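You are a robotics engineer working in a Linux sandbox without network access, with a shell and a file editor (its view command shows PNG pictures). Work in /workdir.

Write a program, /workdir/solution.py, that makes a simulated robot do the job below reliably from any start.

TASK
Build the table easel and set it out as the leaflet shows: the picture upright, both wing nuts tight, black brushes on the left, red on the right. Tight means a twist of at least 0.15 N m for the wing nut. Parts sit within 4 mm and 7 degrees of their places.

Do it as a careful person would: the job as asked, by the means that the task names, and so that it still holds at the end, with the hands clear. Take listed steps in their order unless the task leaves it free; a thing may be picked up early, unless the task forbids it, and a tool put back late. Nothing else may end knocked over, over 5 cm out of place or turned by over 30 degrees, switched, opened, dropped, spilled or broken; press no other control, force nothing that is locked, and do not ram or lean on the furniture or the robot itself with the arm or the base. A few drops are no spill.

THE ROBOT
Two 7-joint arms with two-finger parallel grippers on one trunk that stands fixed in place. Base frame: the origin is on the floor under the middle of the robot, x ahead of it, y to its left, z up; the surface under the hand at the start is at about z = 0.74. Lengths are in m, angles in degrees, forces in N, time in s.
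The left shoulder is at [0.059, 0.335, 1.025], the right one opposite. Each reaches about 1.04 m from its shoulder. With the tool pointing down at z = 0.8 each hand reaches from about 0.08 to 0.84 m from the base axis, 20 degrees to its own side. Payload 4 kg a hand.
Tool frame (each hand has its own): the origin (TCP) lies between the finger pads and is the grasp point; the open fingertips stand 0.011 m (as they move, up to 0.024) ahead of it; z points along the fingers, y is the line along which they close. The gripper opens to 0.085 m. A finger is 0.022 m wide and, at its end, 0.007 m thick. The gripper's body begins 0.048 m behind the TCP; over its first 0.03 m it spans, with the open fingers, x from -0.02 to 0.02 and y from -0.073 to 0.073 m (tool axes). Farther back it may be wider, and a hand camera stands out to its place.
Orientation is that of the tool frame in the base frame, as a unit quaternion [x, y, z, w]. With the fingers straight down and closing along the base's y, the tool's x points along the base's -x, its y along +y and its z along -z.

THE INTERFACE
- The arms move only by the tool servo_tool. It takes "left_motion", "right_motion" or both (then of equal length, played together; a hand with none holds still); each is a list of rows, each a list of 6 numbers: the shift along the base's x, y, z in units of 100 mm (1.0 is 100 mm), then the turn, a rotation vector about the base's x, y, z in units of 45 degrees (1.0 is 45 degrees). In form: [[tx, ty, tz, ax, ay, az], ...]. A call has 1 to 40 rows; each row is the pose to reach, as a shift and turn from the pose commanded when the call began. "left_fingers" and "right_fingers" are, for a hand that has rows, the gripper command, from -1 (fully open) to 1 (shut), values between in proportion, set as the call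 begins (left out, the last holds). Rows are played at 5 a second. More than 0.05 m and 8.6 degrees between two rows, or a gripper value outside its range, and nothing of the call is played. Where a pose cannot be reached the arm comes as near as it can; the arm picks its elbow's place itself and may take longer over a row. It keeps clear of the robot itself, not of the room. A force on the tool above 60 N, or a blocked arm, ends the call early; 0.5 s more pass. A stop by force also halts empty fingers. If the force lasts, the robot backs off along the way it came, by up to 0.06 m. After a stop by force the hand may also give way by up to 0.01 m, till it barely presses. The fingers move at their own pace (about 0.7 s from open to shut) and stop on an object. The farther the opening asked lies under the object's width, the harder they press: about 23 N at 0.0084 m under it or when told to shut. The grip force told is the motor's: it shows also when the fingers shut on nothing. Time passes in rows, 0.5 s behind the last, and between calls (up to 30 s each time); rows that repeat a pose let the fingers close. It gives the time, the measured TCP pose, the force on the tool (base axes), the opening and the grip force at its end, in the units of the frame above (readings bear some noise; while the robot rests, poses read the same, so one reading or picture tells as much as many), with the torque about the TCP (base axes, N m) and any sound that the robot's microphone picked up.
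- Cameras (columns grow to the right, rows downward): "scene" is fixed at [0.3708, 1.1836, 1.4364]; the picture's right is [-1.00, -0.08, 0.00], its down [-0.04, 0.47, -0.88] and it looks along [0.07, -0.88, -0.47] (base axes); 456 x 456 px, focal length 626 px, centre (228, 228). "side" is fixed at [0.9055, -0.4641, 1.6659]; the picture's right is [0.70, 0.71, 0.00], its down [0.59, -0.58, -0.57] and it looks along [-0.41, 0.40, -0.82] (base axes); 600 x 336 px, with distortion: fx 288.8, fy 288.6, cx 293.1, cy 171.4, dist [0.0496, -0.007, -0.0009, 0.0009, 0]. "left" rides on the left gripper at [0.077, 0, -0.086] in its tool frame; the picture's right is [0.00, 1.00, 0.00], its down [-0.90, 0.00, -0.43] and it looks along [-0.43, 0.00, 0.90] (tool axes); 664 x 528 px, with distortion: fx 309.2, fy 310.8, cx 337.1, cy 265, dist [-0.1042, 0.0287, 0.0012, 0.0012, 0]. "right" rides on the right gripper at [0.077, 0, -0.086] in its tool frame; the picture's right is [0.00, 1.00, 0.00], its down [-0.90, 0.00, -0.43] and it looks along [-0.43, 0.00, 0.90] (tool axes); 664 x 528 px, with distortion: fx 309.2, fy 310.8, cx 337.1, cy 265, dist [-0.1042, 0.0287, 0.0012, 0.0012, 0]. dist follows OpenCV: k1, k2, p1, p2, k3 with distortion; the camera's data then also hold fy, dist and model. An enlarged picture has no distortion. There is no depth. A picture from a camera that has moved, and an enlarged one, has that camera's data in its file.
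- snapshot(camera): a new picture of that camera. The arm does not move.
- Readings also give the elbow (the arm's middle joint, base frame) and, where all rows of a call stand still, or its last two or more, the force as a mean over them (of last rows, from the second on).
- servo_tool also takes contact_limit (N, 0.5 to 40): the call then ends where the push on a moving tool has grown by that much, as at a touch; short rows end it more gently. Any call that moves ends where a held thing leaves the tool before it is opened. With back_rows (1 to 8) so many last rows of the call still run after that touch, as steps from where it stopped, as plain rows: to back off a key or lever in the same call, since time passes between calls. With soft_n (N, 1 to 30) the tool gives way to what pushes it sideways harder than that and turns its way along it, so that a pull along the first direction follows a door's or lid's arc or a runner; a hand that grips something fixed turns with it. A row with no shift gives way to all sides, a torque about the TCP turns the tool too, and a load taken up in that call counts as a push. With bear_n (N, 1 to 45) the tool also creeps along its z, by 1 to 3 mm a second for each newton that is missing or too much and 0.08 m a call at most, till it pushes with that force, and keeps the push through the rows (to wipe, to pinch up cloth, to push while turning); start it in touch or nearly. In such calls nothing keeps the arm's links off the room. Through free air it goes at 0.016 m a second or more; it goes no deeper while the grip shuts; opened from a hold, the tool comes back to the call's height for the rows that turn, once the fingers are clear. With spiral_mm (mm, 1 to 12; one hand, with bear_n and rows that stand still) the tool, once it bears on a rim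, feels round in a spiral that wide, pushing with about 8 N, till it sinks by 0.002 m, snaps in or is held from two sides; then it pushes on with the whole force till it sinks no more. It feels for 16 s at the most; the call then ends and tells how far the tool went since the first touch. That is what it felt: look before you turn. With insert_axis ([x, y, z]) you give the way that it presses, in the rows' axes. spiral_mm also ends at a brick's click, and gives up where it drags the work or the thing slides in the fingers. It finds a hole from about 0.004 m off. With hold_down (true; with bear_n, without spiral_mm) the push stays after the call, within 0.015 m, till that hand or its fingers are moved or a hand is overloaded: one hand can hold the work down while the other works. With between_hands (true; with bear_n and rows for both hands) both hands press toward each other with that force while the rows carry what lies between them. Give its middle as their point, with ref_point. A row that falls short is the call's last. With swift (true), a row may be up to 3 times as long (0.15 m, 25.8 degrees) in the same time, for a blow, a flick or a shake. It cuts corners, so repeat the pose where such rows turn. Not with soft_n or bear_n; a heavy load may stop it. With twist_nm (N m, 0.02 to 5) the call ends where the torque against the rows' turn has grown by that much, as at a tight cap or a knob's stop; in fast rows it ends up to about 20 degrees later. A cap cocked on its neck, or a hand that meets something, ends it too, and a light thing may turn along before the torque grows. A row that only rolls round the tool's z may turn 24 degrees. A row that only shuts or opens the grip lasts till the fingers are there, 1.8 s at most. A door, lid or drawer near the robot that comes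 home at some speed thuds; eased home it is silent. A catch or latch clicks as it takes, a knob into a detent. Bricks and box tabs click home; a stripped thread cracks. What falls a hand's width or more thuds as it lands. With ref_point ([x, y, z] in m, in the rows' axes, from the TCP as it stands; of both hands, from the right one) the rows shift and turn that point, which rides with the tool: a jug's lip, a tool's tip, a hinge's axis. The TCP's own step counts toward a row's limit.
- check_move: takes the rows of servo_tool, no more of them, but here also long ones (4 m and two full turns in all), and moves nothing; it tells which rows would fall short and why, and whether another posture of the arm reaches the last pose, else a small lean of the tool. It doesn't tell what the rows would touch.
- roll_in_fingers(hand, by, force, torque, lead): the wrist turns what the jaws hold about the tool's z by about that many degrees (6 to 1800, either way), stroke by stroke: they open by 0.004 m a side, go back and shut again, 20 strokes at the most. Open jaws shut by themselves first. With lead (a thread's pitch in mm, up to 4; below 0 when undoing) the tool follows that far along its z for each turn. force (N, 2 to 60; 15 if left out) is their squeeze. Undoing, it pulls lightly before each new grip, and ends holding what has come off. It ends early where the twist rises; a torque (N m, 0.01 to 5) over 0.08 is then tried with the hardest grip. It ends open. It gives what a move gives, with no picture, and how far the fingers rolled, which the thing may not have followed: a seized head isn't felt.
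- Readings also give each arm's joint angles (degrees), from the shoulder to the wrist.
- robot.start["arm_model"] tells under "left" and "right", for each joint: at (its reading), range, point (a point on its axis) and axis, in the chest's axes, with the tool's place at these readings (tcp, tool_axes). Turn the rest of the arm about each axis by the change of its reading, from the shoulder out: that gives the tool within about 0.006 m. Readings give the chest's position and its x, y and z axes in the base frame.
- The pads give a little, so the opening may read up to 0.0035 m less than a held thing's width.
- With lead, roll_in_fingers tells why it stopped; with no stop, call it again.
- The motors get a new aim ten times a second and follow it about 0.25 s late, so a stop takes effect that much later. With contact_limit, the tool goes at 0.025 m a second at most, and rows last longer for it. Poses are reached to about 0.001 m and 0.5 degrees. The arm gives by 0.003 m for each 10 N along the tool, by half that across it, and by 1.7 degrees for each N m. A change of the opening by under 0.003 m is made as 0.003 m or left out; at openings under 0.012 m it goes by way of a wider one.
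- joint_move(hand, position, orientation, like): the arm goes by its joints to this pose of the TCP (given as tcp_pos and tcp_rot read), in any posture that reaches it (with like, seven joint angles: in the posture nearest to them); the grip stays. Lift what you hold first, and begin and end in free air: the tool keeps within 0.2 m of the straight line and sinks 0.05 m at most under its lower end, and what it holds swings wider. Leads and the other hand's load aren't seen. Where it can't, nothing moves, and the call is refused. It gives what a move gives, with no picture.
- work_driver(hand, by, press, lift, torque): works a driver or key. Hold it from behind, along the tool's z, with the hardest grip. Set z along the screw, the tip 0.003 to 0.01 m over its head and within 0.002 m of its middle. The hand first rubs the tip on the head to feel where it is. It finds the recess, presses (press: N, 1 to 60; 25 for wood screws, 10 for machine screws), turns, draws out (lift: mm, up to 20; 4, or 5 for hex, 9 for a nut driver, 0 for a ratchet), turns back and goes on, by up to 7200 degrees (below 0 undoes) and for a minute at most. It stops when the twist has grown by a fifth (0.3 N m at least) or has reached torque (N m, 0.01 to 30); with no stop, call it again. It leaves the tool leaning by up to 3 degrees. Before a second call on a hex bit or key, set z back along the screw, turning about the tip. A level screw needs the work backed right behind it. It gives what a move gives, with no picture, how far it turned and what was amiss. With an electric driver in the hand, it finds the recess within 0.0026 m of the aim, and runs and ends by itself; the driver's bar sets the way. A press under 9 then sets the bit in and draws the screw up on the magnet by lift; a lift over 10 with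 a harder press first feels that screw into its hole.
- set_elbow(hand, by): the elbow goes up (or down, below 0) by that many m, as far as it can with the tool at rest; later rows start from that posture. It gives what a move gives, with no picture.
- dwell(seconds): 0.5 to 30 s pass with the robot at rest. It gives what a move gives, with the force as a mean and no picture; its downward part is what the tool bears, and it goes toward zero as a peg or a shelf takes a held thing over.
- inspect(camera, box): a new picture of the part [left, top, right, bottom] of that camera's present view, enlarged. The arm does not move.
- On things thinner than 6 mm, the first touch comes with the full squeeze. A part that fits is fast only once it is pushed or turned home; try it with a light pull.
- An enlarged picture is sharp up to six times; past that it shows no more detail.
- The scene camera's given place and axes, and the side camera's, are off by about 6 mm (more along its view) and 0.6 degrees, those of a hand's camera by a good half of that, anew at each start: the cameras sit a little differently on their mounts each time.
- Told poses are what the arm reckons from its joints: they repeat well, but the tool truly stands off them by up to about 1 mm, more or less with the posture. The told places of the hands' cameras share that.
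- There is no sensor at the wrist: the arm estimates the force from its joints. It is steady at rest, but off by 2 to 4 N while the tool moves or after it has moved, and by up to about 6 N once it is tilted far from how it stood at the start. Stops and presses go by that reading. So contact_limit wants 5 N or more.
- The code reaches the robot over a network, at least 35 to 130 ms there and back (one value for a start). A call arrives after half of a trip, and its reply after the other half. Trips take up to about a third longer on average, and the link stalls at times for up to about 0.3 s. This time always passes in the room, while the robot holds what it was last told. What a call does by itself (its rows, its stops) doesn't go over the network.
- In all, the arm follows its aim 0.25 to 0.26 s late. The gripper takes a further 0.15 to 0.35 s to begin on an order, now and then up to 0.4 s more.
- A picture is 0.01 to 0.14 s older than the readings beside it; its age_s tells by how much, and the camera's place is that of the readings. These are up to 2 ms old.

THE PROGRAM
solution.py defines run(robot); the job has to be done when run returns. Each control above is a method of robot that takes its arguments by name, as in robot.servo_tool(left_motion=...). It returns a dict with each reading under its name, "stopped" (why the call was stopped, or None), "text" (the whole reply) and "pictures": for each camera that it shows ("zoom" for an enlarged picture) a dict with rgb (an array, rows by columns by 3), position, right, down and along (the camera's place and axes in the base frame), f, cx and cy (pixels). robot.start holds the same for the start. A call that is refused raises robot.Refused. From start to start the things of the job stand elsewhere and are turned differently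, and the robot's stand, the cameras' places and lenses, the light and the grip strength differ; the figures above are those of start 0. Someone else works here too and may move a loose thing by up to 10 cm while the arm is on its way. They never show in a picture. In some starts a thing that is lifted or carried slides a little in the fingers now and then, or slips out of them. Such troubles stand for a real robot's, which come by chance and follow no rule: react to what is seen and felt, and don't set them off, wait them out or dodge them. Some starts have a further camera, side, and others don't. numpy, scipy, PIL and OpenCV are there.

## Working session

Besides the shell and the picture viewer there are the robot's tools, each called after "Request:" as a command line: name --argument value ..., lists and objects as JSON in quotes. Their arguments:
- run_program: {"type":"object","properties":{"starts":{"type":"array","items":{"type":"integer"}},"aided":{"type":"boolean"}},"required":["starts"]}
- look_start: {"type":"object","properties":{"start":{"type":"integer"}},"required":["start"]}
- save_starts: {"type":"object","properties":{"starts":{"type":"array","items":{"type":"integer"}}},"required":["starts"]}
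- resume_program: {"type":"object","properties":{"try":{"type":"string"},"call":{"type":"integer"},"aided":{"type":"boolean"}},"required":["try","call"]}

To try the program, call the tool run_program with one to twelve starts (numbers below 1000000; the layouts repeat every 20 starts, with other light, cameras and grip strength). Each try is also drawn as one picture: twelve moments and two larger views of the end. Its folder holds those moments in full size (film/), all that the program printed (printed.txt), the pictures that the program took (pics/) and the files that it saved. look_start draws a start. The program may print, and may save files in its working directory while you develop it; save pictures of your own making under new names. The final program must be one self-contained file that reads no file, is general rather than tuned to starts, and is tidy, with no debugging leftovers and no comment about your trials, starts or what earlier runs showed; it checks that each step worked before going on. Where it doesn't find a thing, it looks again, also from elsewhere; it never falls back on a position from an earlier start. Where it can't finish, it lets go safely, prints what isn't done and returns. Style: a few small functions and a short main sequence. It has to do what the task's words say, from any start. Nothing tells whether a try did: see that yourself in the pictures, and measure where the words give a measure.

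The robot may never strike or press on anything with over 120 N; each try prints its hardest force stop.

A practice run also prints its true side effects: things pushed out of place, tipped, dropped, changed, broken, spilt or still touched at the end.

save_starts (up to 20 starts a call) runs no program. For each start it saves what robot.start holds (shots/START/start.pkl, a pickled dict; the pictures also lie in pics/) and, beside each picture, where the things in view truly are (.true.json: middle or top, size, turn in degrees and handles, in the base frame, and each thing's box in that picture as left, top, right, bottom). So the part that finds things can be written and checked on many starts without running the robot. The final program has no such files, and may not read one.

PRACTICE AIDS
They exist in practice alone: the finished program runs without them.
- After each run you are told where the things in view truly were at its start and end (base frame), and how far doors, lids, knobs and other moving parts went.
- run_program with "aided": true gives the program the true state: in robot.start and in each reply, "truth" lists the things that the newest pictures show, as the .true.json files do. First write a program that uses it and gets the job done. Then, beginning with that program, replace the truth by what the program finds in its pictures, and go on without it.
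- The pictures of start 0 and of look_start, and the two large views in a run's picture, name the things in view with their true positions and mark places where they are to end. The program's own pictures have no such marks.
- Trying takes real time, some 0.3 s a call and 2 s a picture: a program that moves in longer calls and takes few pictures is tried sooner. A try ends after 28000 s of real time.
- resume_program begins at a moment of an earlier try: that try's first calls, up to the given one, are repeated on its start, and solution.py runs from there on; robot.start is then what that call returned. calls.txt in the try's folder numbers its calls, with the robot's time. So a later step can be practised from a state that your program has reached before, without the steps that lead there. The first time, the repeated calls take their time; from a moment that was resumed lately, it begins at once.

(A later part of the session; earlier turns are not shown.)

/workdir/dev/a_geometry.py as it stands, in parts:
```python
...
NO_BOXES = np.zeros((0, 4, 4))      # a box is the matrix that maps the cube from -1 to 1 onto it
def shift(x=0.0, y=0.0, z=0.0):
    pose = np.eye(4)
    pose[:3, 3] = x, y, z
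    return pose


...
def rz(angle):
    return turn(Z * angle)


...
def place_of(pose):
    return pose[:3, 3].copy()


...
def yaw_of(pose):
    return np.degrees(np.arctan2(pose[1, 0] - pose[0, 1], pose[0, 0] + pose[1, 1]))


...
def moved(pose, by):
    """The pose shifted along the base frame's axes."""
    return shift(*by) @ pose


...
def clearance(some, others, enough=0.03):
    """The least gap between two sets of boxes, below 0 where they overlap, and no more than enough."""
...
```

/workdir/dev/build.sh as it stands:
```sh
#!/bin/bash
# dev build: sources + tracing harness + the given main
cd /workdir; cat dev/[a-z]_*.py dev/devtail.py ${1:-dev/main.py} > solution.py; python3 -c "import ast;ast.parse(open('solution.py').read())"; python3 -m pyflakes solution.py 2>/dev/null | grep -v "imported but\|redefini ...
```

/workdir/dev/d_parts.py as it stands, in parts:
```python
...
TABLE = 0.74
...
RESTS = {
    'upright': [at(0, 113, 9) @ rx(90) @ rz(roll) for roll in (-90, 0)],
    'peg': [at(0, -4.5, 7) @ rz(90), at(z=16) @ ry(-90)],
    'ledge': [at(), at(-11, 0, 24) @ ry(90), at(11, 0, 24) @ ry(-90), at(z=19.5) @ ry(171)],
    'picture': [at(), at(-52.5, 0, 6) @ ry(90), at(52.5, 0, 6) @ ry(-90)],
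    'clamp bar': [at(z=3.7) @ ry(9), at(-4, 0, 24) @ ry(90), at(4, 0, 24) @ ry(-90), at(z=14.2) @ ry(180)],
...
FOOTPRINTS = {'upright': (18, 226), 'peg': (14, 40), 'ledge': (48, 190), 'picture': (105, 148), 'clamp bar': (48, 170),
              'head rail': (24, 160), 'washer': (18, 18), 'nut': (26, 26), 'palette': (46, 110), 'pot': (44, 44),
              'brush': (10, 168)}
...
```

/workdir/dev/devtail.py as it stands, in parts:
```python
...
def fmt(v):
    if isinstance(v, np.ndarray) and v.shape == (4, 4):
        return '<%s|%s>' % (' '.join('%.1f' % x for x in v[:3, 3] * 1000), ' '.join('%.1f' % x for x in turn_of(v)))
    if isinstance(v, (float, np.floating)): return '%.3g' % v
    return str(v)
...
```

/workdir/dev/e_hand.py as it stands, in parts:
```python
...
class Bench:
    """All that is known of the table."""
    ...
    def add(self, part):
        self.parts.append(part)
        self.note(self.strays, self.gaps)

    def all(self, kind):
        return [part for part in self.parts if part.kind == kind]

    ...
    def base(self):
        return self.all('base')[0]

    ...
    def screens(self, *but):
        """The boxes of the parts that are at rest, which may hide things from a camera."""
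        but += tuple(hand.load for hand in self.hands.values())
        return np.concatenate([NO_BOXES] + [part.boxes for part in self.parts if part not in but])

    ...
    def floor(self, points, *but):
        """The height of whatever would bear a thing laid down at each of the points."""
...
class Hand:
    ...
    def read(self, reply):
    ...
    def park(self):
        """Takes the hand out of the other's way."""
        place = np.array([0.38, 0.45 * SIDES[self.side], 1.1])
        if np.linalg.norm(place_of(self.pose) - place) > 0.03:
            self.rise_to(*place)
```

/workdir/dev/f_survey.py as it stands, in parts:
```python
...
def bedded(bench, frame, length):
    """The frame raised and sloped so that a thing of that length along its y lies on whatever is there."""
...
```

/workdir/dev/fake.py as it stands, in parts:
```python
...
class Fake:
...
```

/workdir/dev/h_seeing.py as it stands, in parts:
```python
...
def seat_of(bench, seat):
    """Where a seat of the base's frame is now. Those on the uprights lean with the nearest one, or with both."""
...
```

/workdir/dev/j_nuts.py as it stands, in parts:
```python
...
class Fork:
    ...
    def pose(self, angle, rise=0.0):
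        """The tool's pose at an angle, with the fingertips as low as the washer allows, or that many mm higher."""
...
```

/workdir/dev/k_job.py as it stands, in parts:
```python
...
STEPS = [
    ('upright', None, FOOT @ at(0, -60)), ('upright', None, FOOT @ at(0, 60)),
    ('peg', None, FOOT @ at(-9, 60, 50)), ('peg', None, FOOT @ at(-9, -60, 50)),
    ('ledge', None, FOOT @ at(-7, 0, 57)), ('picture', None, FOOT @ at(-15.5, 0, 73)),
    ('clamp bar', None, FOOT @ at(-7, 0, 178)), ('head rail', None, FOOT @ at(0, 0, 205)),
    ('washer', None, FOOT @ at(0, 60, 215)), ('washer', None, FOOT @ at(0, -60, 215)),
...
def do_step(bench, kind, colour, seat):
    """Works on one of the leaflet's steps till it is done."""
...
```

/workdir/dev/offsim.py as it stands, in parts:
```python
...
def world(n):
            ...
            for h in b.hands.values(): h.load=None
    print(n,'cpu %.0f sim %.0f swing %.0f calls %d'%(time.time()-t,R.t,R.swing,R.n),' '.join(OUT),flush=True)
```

```bash
cd /workdir; cat dev/plantest.py dev/fake.py; cat dev/tools.py; cat dev/show.py; cat dev/sub.py; bash dev/build.sh; wc solution.py
```

```text
exec(open('dev/tools.py').read())
def truth(n):
    T={}
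    for f in glob.glob(f'shots/{n}/pics/*.true.json'):
        for t in json.load(open(f))['things']: T.setdefault(t['name'],set()).add((*t['centre'],t['yaw']+90))
    return {k:sorted(v) for k,v in T.items()}
def make(n):
    S=pickle.load(open(f'shots/{n}/start.pkl','rb')); b=Bench(types.SimpleNamespace(start=S)); T=truth(n)
    P=lambda k,i=0: shift(*T[k][i][:2],.74)@rz(T[k][i][3])
    b.parts.append(Part('base',P('easel base')))
    for kind,k in (('wood tray','easel ledge'),('small tray','four well china palette')):
        b.parts+=[Part(kind,P(k))]+[Part(nm,P(k)@pl) for nm,pl in PACKED[kind]]
    for i in (0,1): b.parts.append(Part('pot',shift(*T['blue water pot'][i][:2],T['blue water pot'][i][2]-.021)))
    return b
SEATS=[('upright',0,FOOT@at(0,-60)),('upright',1,FOOT@at(0,60)),('peg',0,FOOT@at(-9,60,50)),('peg',1,FOOT@at(-9,-60,50)),('ledge',0,FOOT@at(-7,0,57)),('picture',0,FOOT@at(-15.5,0,73)),('clamp bar',0,FOOT@at(-7,0,178)),('head rail',0,FOOT@at(0,0,205)),('washer',0,FOOT@at(0,60,215)),('washer',1,FOOT@at(0,-60,215)),('palette',0,at(-64.2,0,18.4)),('pot',0,at(-62.2,112.2,18.4)),('pot',1,at(-62.2,-112.2,18.4)),('brush',0,at(72,128.2,18.4)),('brush',2,at(18,128.2,18.4)),('brush',1,at(72,-128.2,18.4)),('brush',3,at(18,-128.2,18.4))]
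def desc(T):
    z=T[:3,2]; return 't%.0f>%.0f c%.0f'%(np.degrees(np.arccos(-z[2])),np.degrees(np.arctan2(-z[1],-z[0])),yaw_of(T@ry(180)))
if __name__=='__main__':
  for n in map(int,sys.argv[1:]):
    b=make(n); out=[]; log=[]; trace=lambda *a: log.append(a); t=time.time()
    for kind,i,seat in SEATS:
        p=b.all(kind)[i]; S=b.base.pose@seat
        try:
            h,g,tn=plan(b,p,S); goal=S@tn; poses=stations(p,g,goal); q,c=h.chain.best_posture(poses,h.joints); h.joints=h.chain.track(q,path_through(poses,.1,20))[0][0]
            out.append('%s %s %.1f %s/%s'%(kind[:4],h.side[0],log[-1][2],desc(p.pose@g.pose),desc(goal@g.pose)))
        except Trouble: out.append(kind[:4]+' FAIL'); goal=S
        p.pose=S
    print(n,'%.0fs'%(time.time()-t),' | '.join(out))
# offline stand-in for the robot: kinematics only
class Fake:
    class Refused(Exception): pass
    def __init__(self, n):
        self.start = pickle.load(open(f'/workdir/shots/{n}/start.pkl', 'rb')); self.now = {k: v for k, v in self.start.items() if k != 'pictures'}
        self.ch = {s: Chain(self.start, s) for s in SIDES}; self.q = {s: np.array(self.start[s + '_joint angles'], float) for s in SIDES}
        self.cmd = {s: self.ch[s].forward(self.q[s])[0][0] for s in SIDES}; self.t = 0; self.n = 0; self.bench = None; self.swing = 0; self.watch = None; self.width = {}
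        for s in SIDES: self.put(s); self.start.update(self.now)
    def put(self, s):
        T = self.ch[s].forward(self.q[s])[0][0]
        self.now.update({s + '_tcp_pos': place_of(T), s + '_tcp_rot': Rotation.from_matrix(T[:3, :3]).as_quat(), s + '_joint angles': self.q[s].copy()})
        if self.watch: self.watch(s, T)
    def reply(self, stop=None, **k): self.n += 1; return dict(self.now, stopped=stop, time=self.t, text='', **k)
    def servo_tool(self, **kw):
        for s in SIDES:
            rows = kw.get(s + '_motion')
            if rows is None: continue
            assert 1 <= len(rows) <= 40
            if s + '_fingers' in kw:
                o = (1 - kw[s + '_fingers']) / 2 * FULL_OPENING; self.now[s + '_opening'] = max(o, self.width.pop(s, 0)); self.t += .8
            c0 = last = self.cmd[s]
            for r in np.array(rows):
                T = shift(*place_of(c0) + r[:3] / 10) @ turn(r[3:] * 45) @ shift(*-place_of(c0)) @ c0
                d, a = apart(last, T); roll = abs(turn_of(inv(last) @ T)[2]) > .999 * a
                assert d < .0501 and a < (24.01 if roll else 8.61), (d, a)
                q, ok = self.ch[s].solve(T, self.q[s][None]); self.q[s] = q[0]; last = T; self.put(s); self.t += .2
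                if not ok[0] or (abs(q[0]) > (175, 126, 175, 145, 175, 117, 175)).any(): print('   !! short', s, q[0])
            self.cmd[s] = last
        self.t += .6
        return self.reply()
    def joint_move(self, hand, position, orientation, like):
        q0 = self.q[hand]; d = abs(np.array(like) - q0).max(); self.t += 1 + d / 17; self.swing += 1 + d / 17
        for q in np.linspace(q0, like, int(d / 4) + 2)[1:]: self.q[hand] = q; self.put(hand)
        self.cmd[hand] = self.ch[hand].forward(self.q[hand])[0][0]
        return self.reply()
    def pic(self, s):
        C = self.ch[s].forward(self.q[s])[0][0] @ CAMERA
        return dict(self.start['pictures'][s], rgb=np.zeros((528, 664, 3), np.uint8), position=place_of(C), right=C[:3, 0], down=C[:3, 1], along=C[:3, 2])
    def snapshot(self, camera): return self.reply(pictures={camera: self.pic(camera)})
    def inspect(self, camera, box): return self.reply(pictures={'zoom': self.pic(camera)})
import sys, pickle, glob, os
for f in sorted(glob.glob('/workdir/dev/[a-z]_*.py')):
    exec(compile(open(f).read(),f,'exec'))
exec(open('/workdir/dev/devtail.py').read())
np.set_printoptions(precision=2, suppress=True, linewidth=200)
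def draw(view, items, k=1, img=None):
    im = cv2.resize(np.ascontiguousarray(view.rgb[:,:,::-1]),None,fx=k,fy=k,interpolation=cv2.INTER_CUBIC) if img is None else img
    for shape,pose in items:
        P,T=view.contour(shape,pose)
        for u,v in view.project(carry(pose,P)):
            cv2.circle(im,(int(round(((u+.5)*k-.5)*16)),int(round(((v+.5)*k-.5)*16))),16,(255,0,255),-1,cv2.LINE_AA,4)
    return im
def sheet(ims, cols, w=None, out='/tmp/a.png'):
    if w: ims=[cv2.resize(i,(w,int(i.shape[0]*w/i.shape[1])),interpolation=cv2.INTER_AREA) for i in ims]
    w=max(i.shape[1] for i in ims); h=max(i.shape[0] for i in ims); rows=(len(ims)+cols-1)//cols
    M=np.zeros((rows*h,cols*w,3),np.uint8)
    for i,im in enumerate(ims): M[(i//cols)*h:(i//cols)*h+im.shape[0],(i%cols)*w:(i%cols)*w+im.shape[1]]=im
    cv2.imwrite(out,M)
def ortho(view, frame, xr, yr, res):
    xs=np.arange(xr[1],xr[0],-res); ys=np.arange(yr[1],yr[0],-res)
    G=np.stack(np.meshgrid(xs,ys,indexing='ij'),-1); G=np.concatenate([G,np.zeros_like(G[...,:1])],-1)*MM
    im=np.ascontiguousarray(view.sample(view.rgb,view.project(carry(frame,G)))[:,:,::-1])
    for x in np.arange(np.ceil(xr[0]/20)*20,xr[1],20):
        r=min(im.shape[0]-1,int((xr[1]-x)/res)); im[r,::4]=(255,255,0); cv2.putText(im,f'{x:.0f}',(0,r),0,.35,(255,0,0))
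    for y in np.arange(np.ceil(yr[0]/20)*20,yr[1],20):
        c=min(im.shape[1]-1,int((yr[1]-y)/res)); im[::4,c]=(255,255,0); cv2.putText(im,f'{y:.0f}',(c,10),0,.35,(255,0,0))
    return im
def fit_dims(views, build, par, free, mounts=(), reaches=(5,4,3,2,1.5,1,1,.7,.7), per_view=0.0, quiet=False):
    """build(par)->[(shape,pose)]; free names; mounts: arrays adjusted in place; per_view: sigma mm of own camera offsets"""
    par=dict(par); base=[v.mount for v in views]; own=np.zeros((len(views),6))
    m0=[m.copy() for m in mounts]
    def setx(x):
        p=dict(par); p.update(zip(free,x[:len(free)])); k=len(free)
        for m in mounts: m[:]=x[k:k+6]; k+=6
        for i,v in enumerate(views): v.mount=base[i]+(x[k+6*i:k+6*i+6] if per_view else 0)
        return p
    x=np.r_[[par[k] for k in free],*mounts,own.ravel() if per_view else []]
    w0=np.r_[[1/20]*len(free),*[[1/4]*3+[1/.5]*3]*len(mounts),([1/per_view]*3+[1/(per_view*.15)]*3)*len(views) if per_view else []]
    x0=x.copy()
    for reach in reaches:
        items=build(setx(x)); M=[]
        for vi,v in enumerate(views):
            for ii,(s,T) in enumerate(items):
                P,D=v.contour(s,T,np.concatenate([NO_BOXES]+[T2@s2.boxes for jj,(s2,T2) in enumerate(items) if jj!=ii])); A=s.contour(carry(inv(T),place_of(v.pose)))[0]; idx=np.array([np.abs(A-p_).sum(1).argmin() for p_ in P],int)
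                if len(P)==0: continue
                px,n,sc=v.trace(T,P,D); off,st=v.find_edges(px,n,np.maximum(reach*sc,2))
                ok=st>0.05
                M.append((vi,ii,idx[ok],(px+n*off[:,None])[ok],n[ok],sc[ok]))
        def res(x,items=None,only=None,r0=None):
            p=setx(x); items=items or build(p); out=[]
            for j,(vi,ii,idx,q,n,sc) in enumerate(M):
                if only is not None and vi!=only: out.append(r0[j]); continue
                s,T=items[ii]; v=views[vi]
                P=s.contour(carry(inv(T),place_of(v.pose)))[0][idx]
                out.append(((v.project(carry(T,P))-q)*n).sum(1)/sc)
            return out
        R0=res(x); r=np.concatenate(R0); nf=len(free); nm=nf+6*len(mounts)
        J=np.stack([(np.concatenate(res(x+1e-3*np.eye(len(x))[k],None if k<nf else items,(k-nm)//6 if k>=nm else None,R0))-r)/1e-3 for k in range(len(x))],1)
        d=np.zeros(len(x))
        for it in range(12):
            e=r+J@d; c=max(reach*(0.6 if it<4 else .25),.2); w=1/(1+(e/c)**2)**2/0.3**2
            d=np.linalg.solve(J.T@(J*w[:,None])+np.diag(w0**2),-J.T@(w*r)-w0**2*(x-x0))
        x=x+d
    p=setx(x); e=r+J@d
    if not quiet:
        print('n',len(e),'inl',np.mean(abs(e)<.3).round(2),'med',np.median(abs(e)).round(3)); print({k:round(float(p[k]),2) for k in free}); print(*mounts)
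    fit_dims.own=x[nm:].reshape(-1,6)
    for i,v in enumerate(views): v.mount=base[i]
    return p
def tool_of(rd,s):
    T=shift(*rd[s+'_tcp_pos']); T[:3,:3]=Rotation.from_quat(rd[s+'_tcp_rot']).as_matrix(); return T
import json
CAMT=shift(.077,0,-.086)@turn([-19.93,-19.93,88.4])
def from_run(run,n,mount):
    j=json.load(open(f'/workdir/runs/{run}/pics/{n}.json')); j['rgb']=cv2.imread(f'/workdir/runs/{run}/pics/{n}.png')[:,:,::-1]
    return View(j,mount)
def hit(v,px,frame):
    o=carry(inv(frame),place_of(v.pose)); d=v.rays(px)@frame[:3,:3]
    return (o+d*(-o[2]/d[:,2:]))*1000

def draw_boxes(view,boxes,im,k=1,col=(0,255,0)):
    C=corners_of(boxes).reshape(-1,8,3)
    for c in C:
        for a in range(8):
            for b in (1,2,4):
                if a&b: continue
                P=np.linspace(c[a],c[a|b],8)
                if carry(inv(view.pose),P)[:,2].min()<0.01: continue
                cv2.polylines(im,[((view.project(P)+.5)*k).astype(np.int32)],False,col,1,cv2.LINE_AA)
    return im
import types
def load_run(run):
    d=(glob.glob(f'/workdir/runs/{run}') or sorted(glob.glob(f'/workdir/runs/{run}*')))[0]; D=pickle.load(open(d+'/dev.pkl','rb')); D['dir']=d
    return D
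def bench_at(D,st):
    b=Bench(types.SimpleNamespace(start=D['start'])); restore(b,st)
    for s,h in b.hands.items():
        h.opening=st['hands'][s]['opening']; h.joints=st['hands'][s]['joints']; h.told=h.pose@inv(h.bias)
    return b
def view_at(D,n,mount=None):
    l=[l for l in D['looks'] if l['n']==n][0]
    f=sorted(glob.glob(D['dir']+'/pics/*.png'),key=lambda f:int(f.split('/')[-1].split('_')[0]))[-len(D['looks']):][[l['n'] for l in D['looks']].index(n)]; j=json.load(open(f[:-3]+'json')); j['rgb']=cv2.imread(f)[:,:,::-1]
    v=View(j,l['state']['hands'][l['side']]['mount'] if mount is None else mount,l['screens']); v.side=l['side']; v.n=n; v.state=l['state']
    return v
def views_of(D):
    st=D['states'][max(D['states'])] if D['states'] else D['looks'][-1]['state']
    return [view_at(D,l['n'],st['hands'][l['side']]['mount']) for l in D['looks']]
# show.py run cols zoom kind[:i]|all n1 n2 ... : views with the model overlay, cropped about a part
exec(open('/workdir/dev/tools.py').read())
D=load_run(sys.argv[1]); cols=int(sys.argv[2]); size=int(sys.argv[3]); what=sys.argv[4]; ims=[]
for a in sys.argv[5:]:
    plain=a.endswith('p'); n=int(a.rstrip('p'))
    v=view_at(D,n); later=[l for l in D['looks'] if l['n']>n]
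    b=bench_at(D,v.state); k=1
    if what!='all':
        kind,i,half=(what.split(':')+['0','40'])[:3] if what.count(':')<2 else what.split(':')
        p=b.all(kind)[int(i)]; c=v.project(corners_of(p.boxes).mean(0)[None])[0]; r=float(half)*MM*v.focal[0]/np.linalg.norm(corners_of(p.boxes).mean(0)-place_of(v.pose))
        k=size/(2*r)
    else: k=size/v.size[0]
    k=min(k,8)
    im=cv2.resize(np.ascontiguousarray(v.rgb[:,:,::-1]),None,fx=k,fy=k,interpolation=cv2.INTER_CUBIC)
    if not plain:
      for p in b.parts:
        P,T=v.contour(p.shape,p.pose,b.screens(p))
        for u,w in v.project(carry(p.pose,P)): cv2.circle(im,(int(round(((u+.5)*k-.5)*16)),int(round(((w+.5)*k-.5)*16))),14,(255,0,255),-1,cv2.LINE_AA,4)
    if what!='all': im=cv2.getRectSubPix(im,(size,size),tuple(map(float,c*k)))
    cv2.putText(im,str(n),(4,14),0,.5,(0,255,255),1); ims.append(im)
sheet(ims,cols)
def sub(f,a,b,c=1):
    f='/workdir/dev/'+f; s=open(f).read(); assert a in s,(f,a); open(f,'w').write(s.replace(a,b) if c==0 else s.replace(a,b,c))
def between(f,a,b,new):
    f='/workdir/dev/'+f; s=open(f).read(); i=s.index(a); j=s.index(b,i) if b else len(s); open(f,'w').write(s[:i]+new+s[j:])
  2680  17599 139136 solution.py
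```

```bash
cd /workdir; ls shots | tr '\n' ' '; cat > dev/droptest.py <<'EOF'
# droptest.py seed0 count [-v] [kind]: a part lies somewhere after a fall; can the step still be done?
import sys; ARG=sys.argv[1:]; sys.argv=['x','lib']+[a for a in ARG if a=='-v']
exec(open('/workdir/dev/offsim.py').read())
_push=push
def push(b,p): OUT.append('PUSH'); return _push(b,p)
ONLY=[a for a in ARG[2:] if a!='-v']
def case(seed):
    global R
    rng=np.random.default_rng(seed); n=int(rng.integers(20)); k=int(rng.integers(len(STEPS)))
    while ONLY and STEPS[k][0] not in ONLY: k=int(rng.integers(len(STEPS)))
    R=Fake(n); b=Bench(R); b.parts,b.clutter=world(n)
    for kind,colour,seat in STEPS[:k]:
        p=[p for p in b.all(kind) if p.seat is None and p.colour==colour][0]; p.pose=seat_of(b,seat); p.seat=seat; p.fast=True
    kind,colour,seat=STEPS[k]; p=[p for p in b.all(kind) if p.seat is None and p.colour==colour][0]; b.parts.remove(p)
    where=rng.choice([0,0,0,.5,1]); c=p.middle*(1-where)+place_of(b.base.pose@seat)*where; L=FOOTPRINTS[kind][1]
    for t in range(400):
        q=c+rng.normal(0,.03+t*.0002,3); r=int(rng.integers(len(RESTS[kind]))); f=shift(q[0],q[1],TABLE)@rz(rng.uniform(0,360) if L<100 or kind in('upright','brush') else yaw_of(p.pose)+rng.normal(0,20))
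        f=bedded(b,f,L) if L>100 else moved(f,(b.floor(q[None])[0]-TABLE)*Z); P=f@RESTS[kind][r]
        if clearance(moved(P,.002*Z)@p.shape.boxes,b.screens())>0: break
    p.pose=p.lay=P; b.add(p); b.clutter=NO_BOXES
    for o in [o for o in b.all(kind) if o is not p and o.seat is None and o.colour==colour]: o.colour='other'
    return b,n,k,p,r,where
if __name__=='x' and ARG and ARG[0]!='lib':
  for seed in range(int(ARG[0]),int(ARG[0])+int(ARG[1])):
    b,n,k,p,r,where=case(seed); OUT=[]; LOG.clear(); t=time.time(); P=p.pose
    for h in b.hands.values(): h.park()
    PATIENCE=10
    try: do_step(b,*STEPS[k]); res='ok'
    except Trouble as e: res='FAIL '+str(e)
    except Exception as e: res='EXC '+repr(e)
    print(seed,'L%d'%n,STEPS[k][0],'rest',r,'w',where,fmt(P),res,'cpu %.0f'%(time.time()-t),' '.join(OUT),[str(l[2])[:30] for l in LOG if l[0]=='TROUBLE'][:2],flush=True)
EOF
export OMP_NUM_THREADS=1 OPENBLAS_NUM_THREADS=1; timeout 200 python3 dev/droptest.py 0 5
```

```text
0 1 10 11 12 13 14 15 16 17 18 19 2 3 4 5 6 7 8 9 0 L17 palette rest 0 w 0.0 <610.2 -286.9 746.0|0.0 0.0 7.2> ok cpu 1 pal r1.3 []
1 L9 washer rest 0 w 0.5 <594.2 -191.4 746.0|0.0 0.0 9.9> ok cpu 1 was r4.9 []
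2 L16 ledge rest 1 w 0.0 <376.2 185.5 805.3|-23.8 87.0 11.9> ok cpu 6 led l9.3 []
3 L16 upright rest 0 w 0.0 <474.4 199.8 781.5|-51.2 79.0 51.2> ok cpu 2 upr l4.2 []
4 L14 brush rest 0 w 1.0 <547.1 -80.6 796.9|16.3 -117.3 -120.2> ok cpu 37 bru r9.7 bru r5.0 []
```

```bash
cd /workdir; export OMP_NUM_THREADS=1 OPENBLAS_NUM_THREADS=1; mkdir -p /tmp/snap; nohup nice -n 19 python3 dev/droptest.py 5 300 > /tmp/drop1.txt 2>&1 &
echo started
```

```text
started
```

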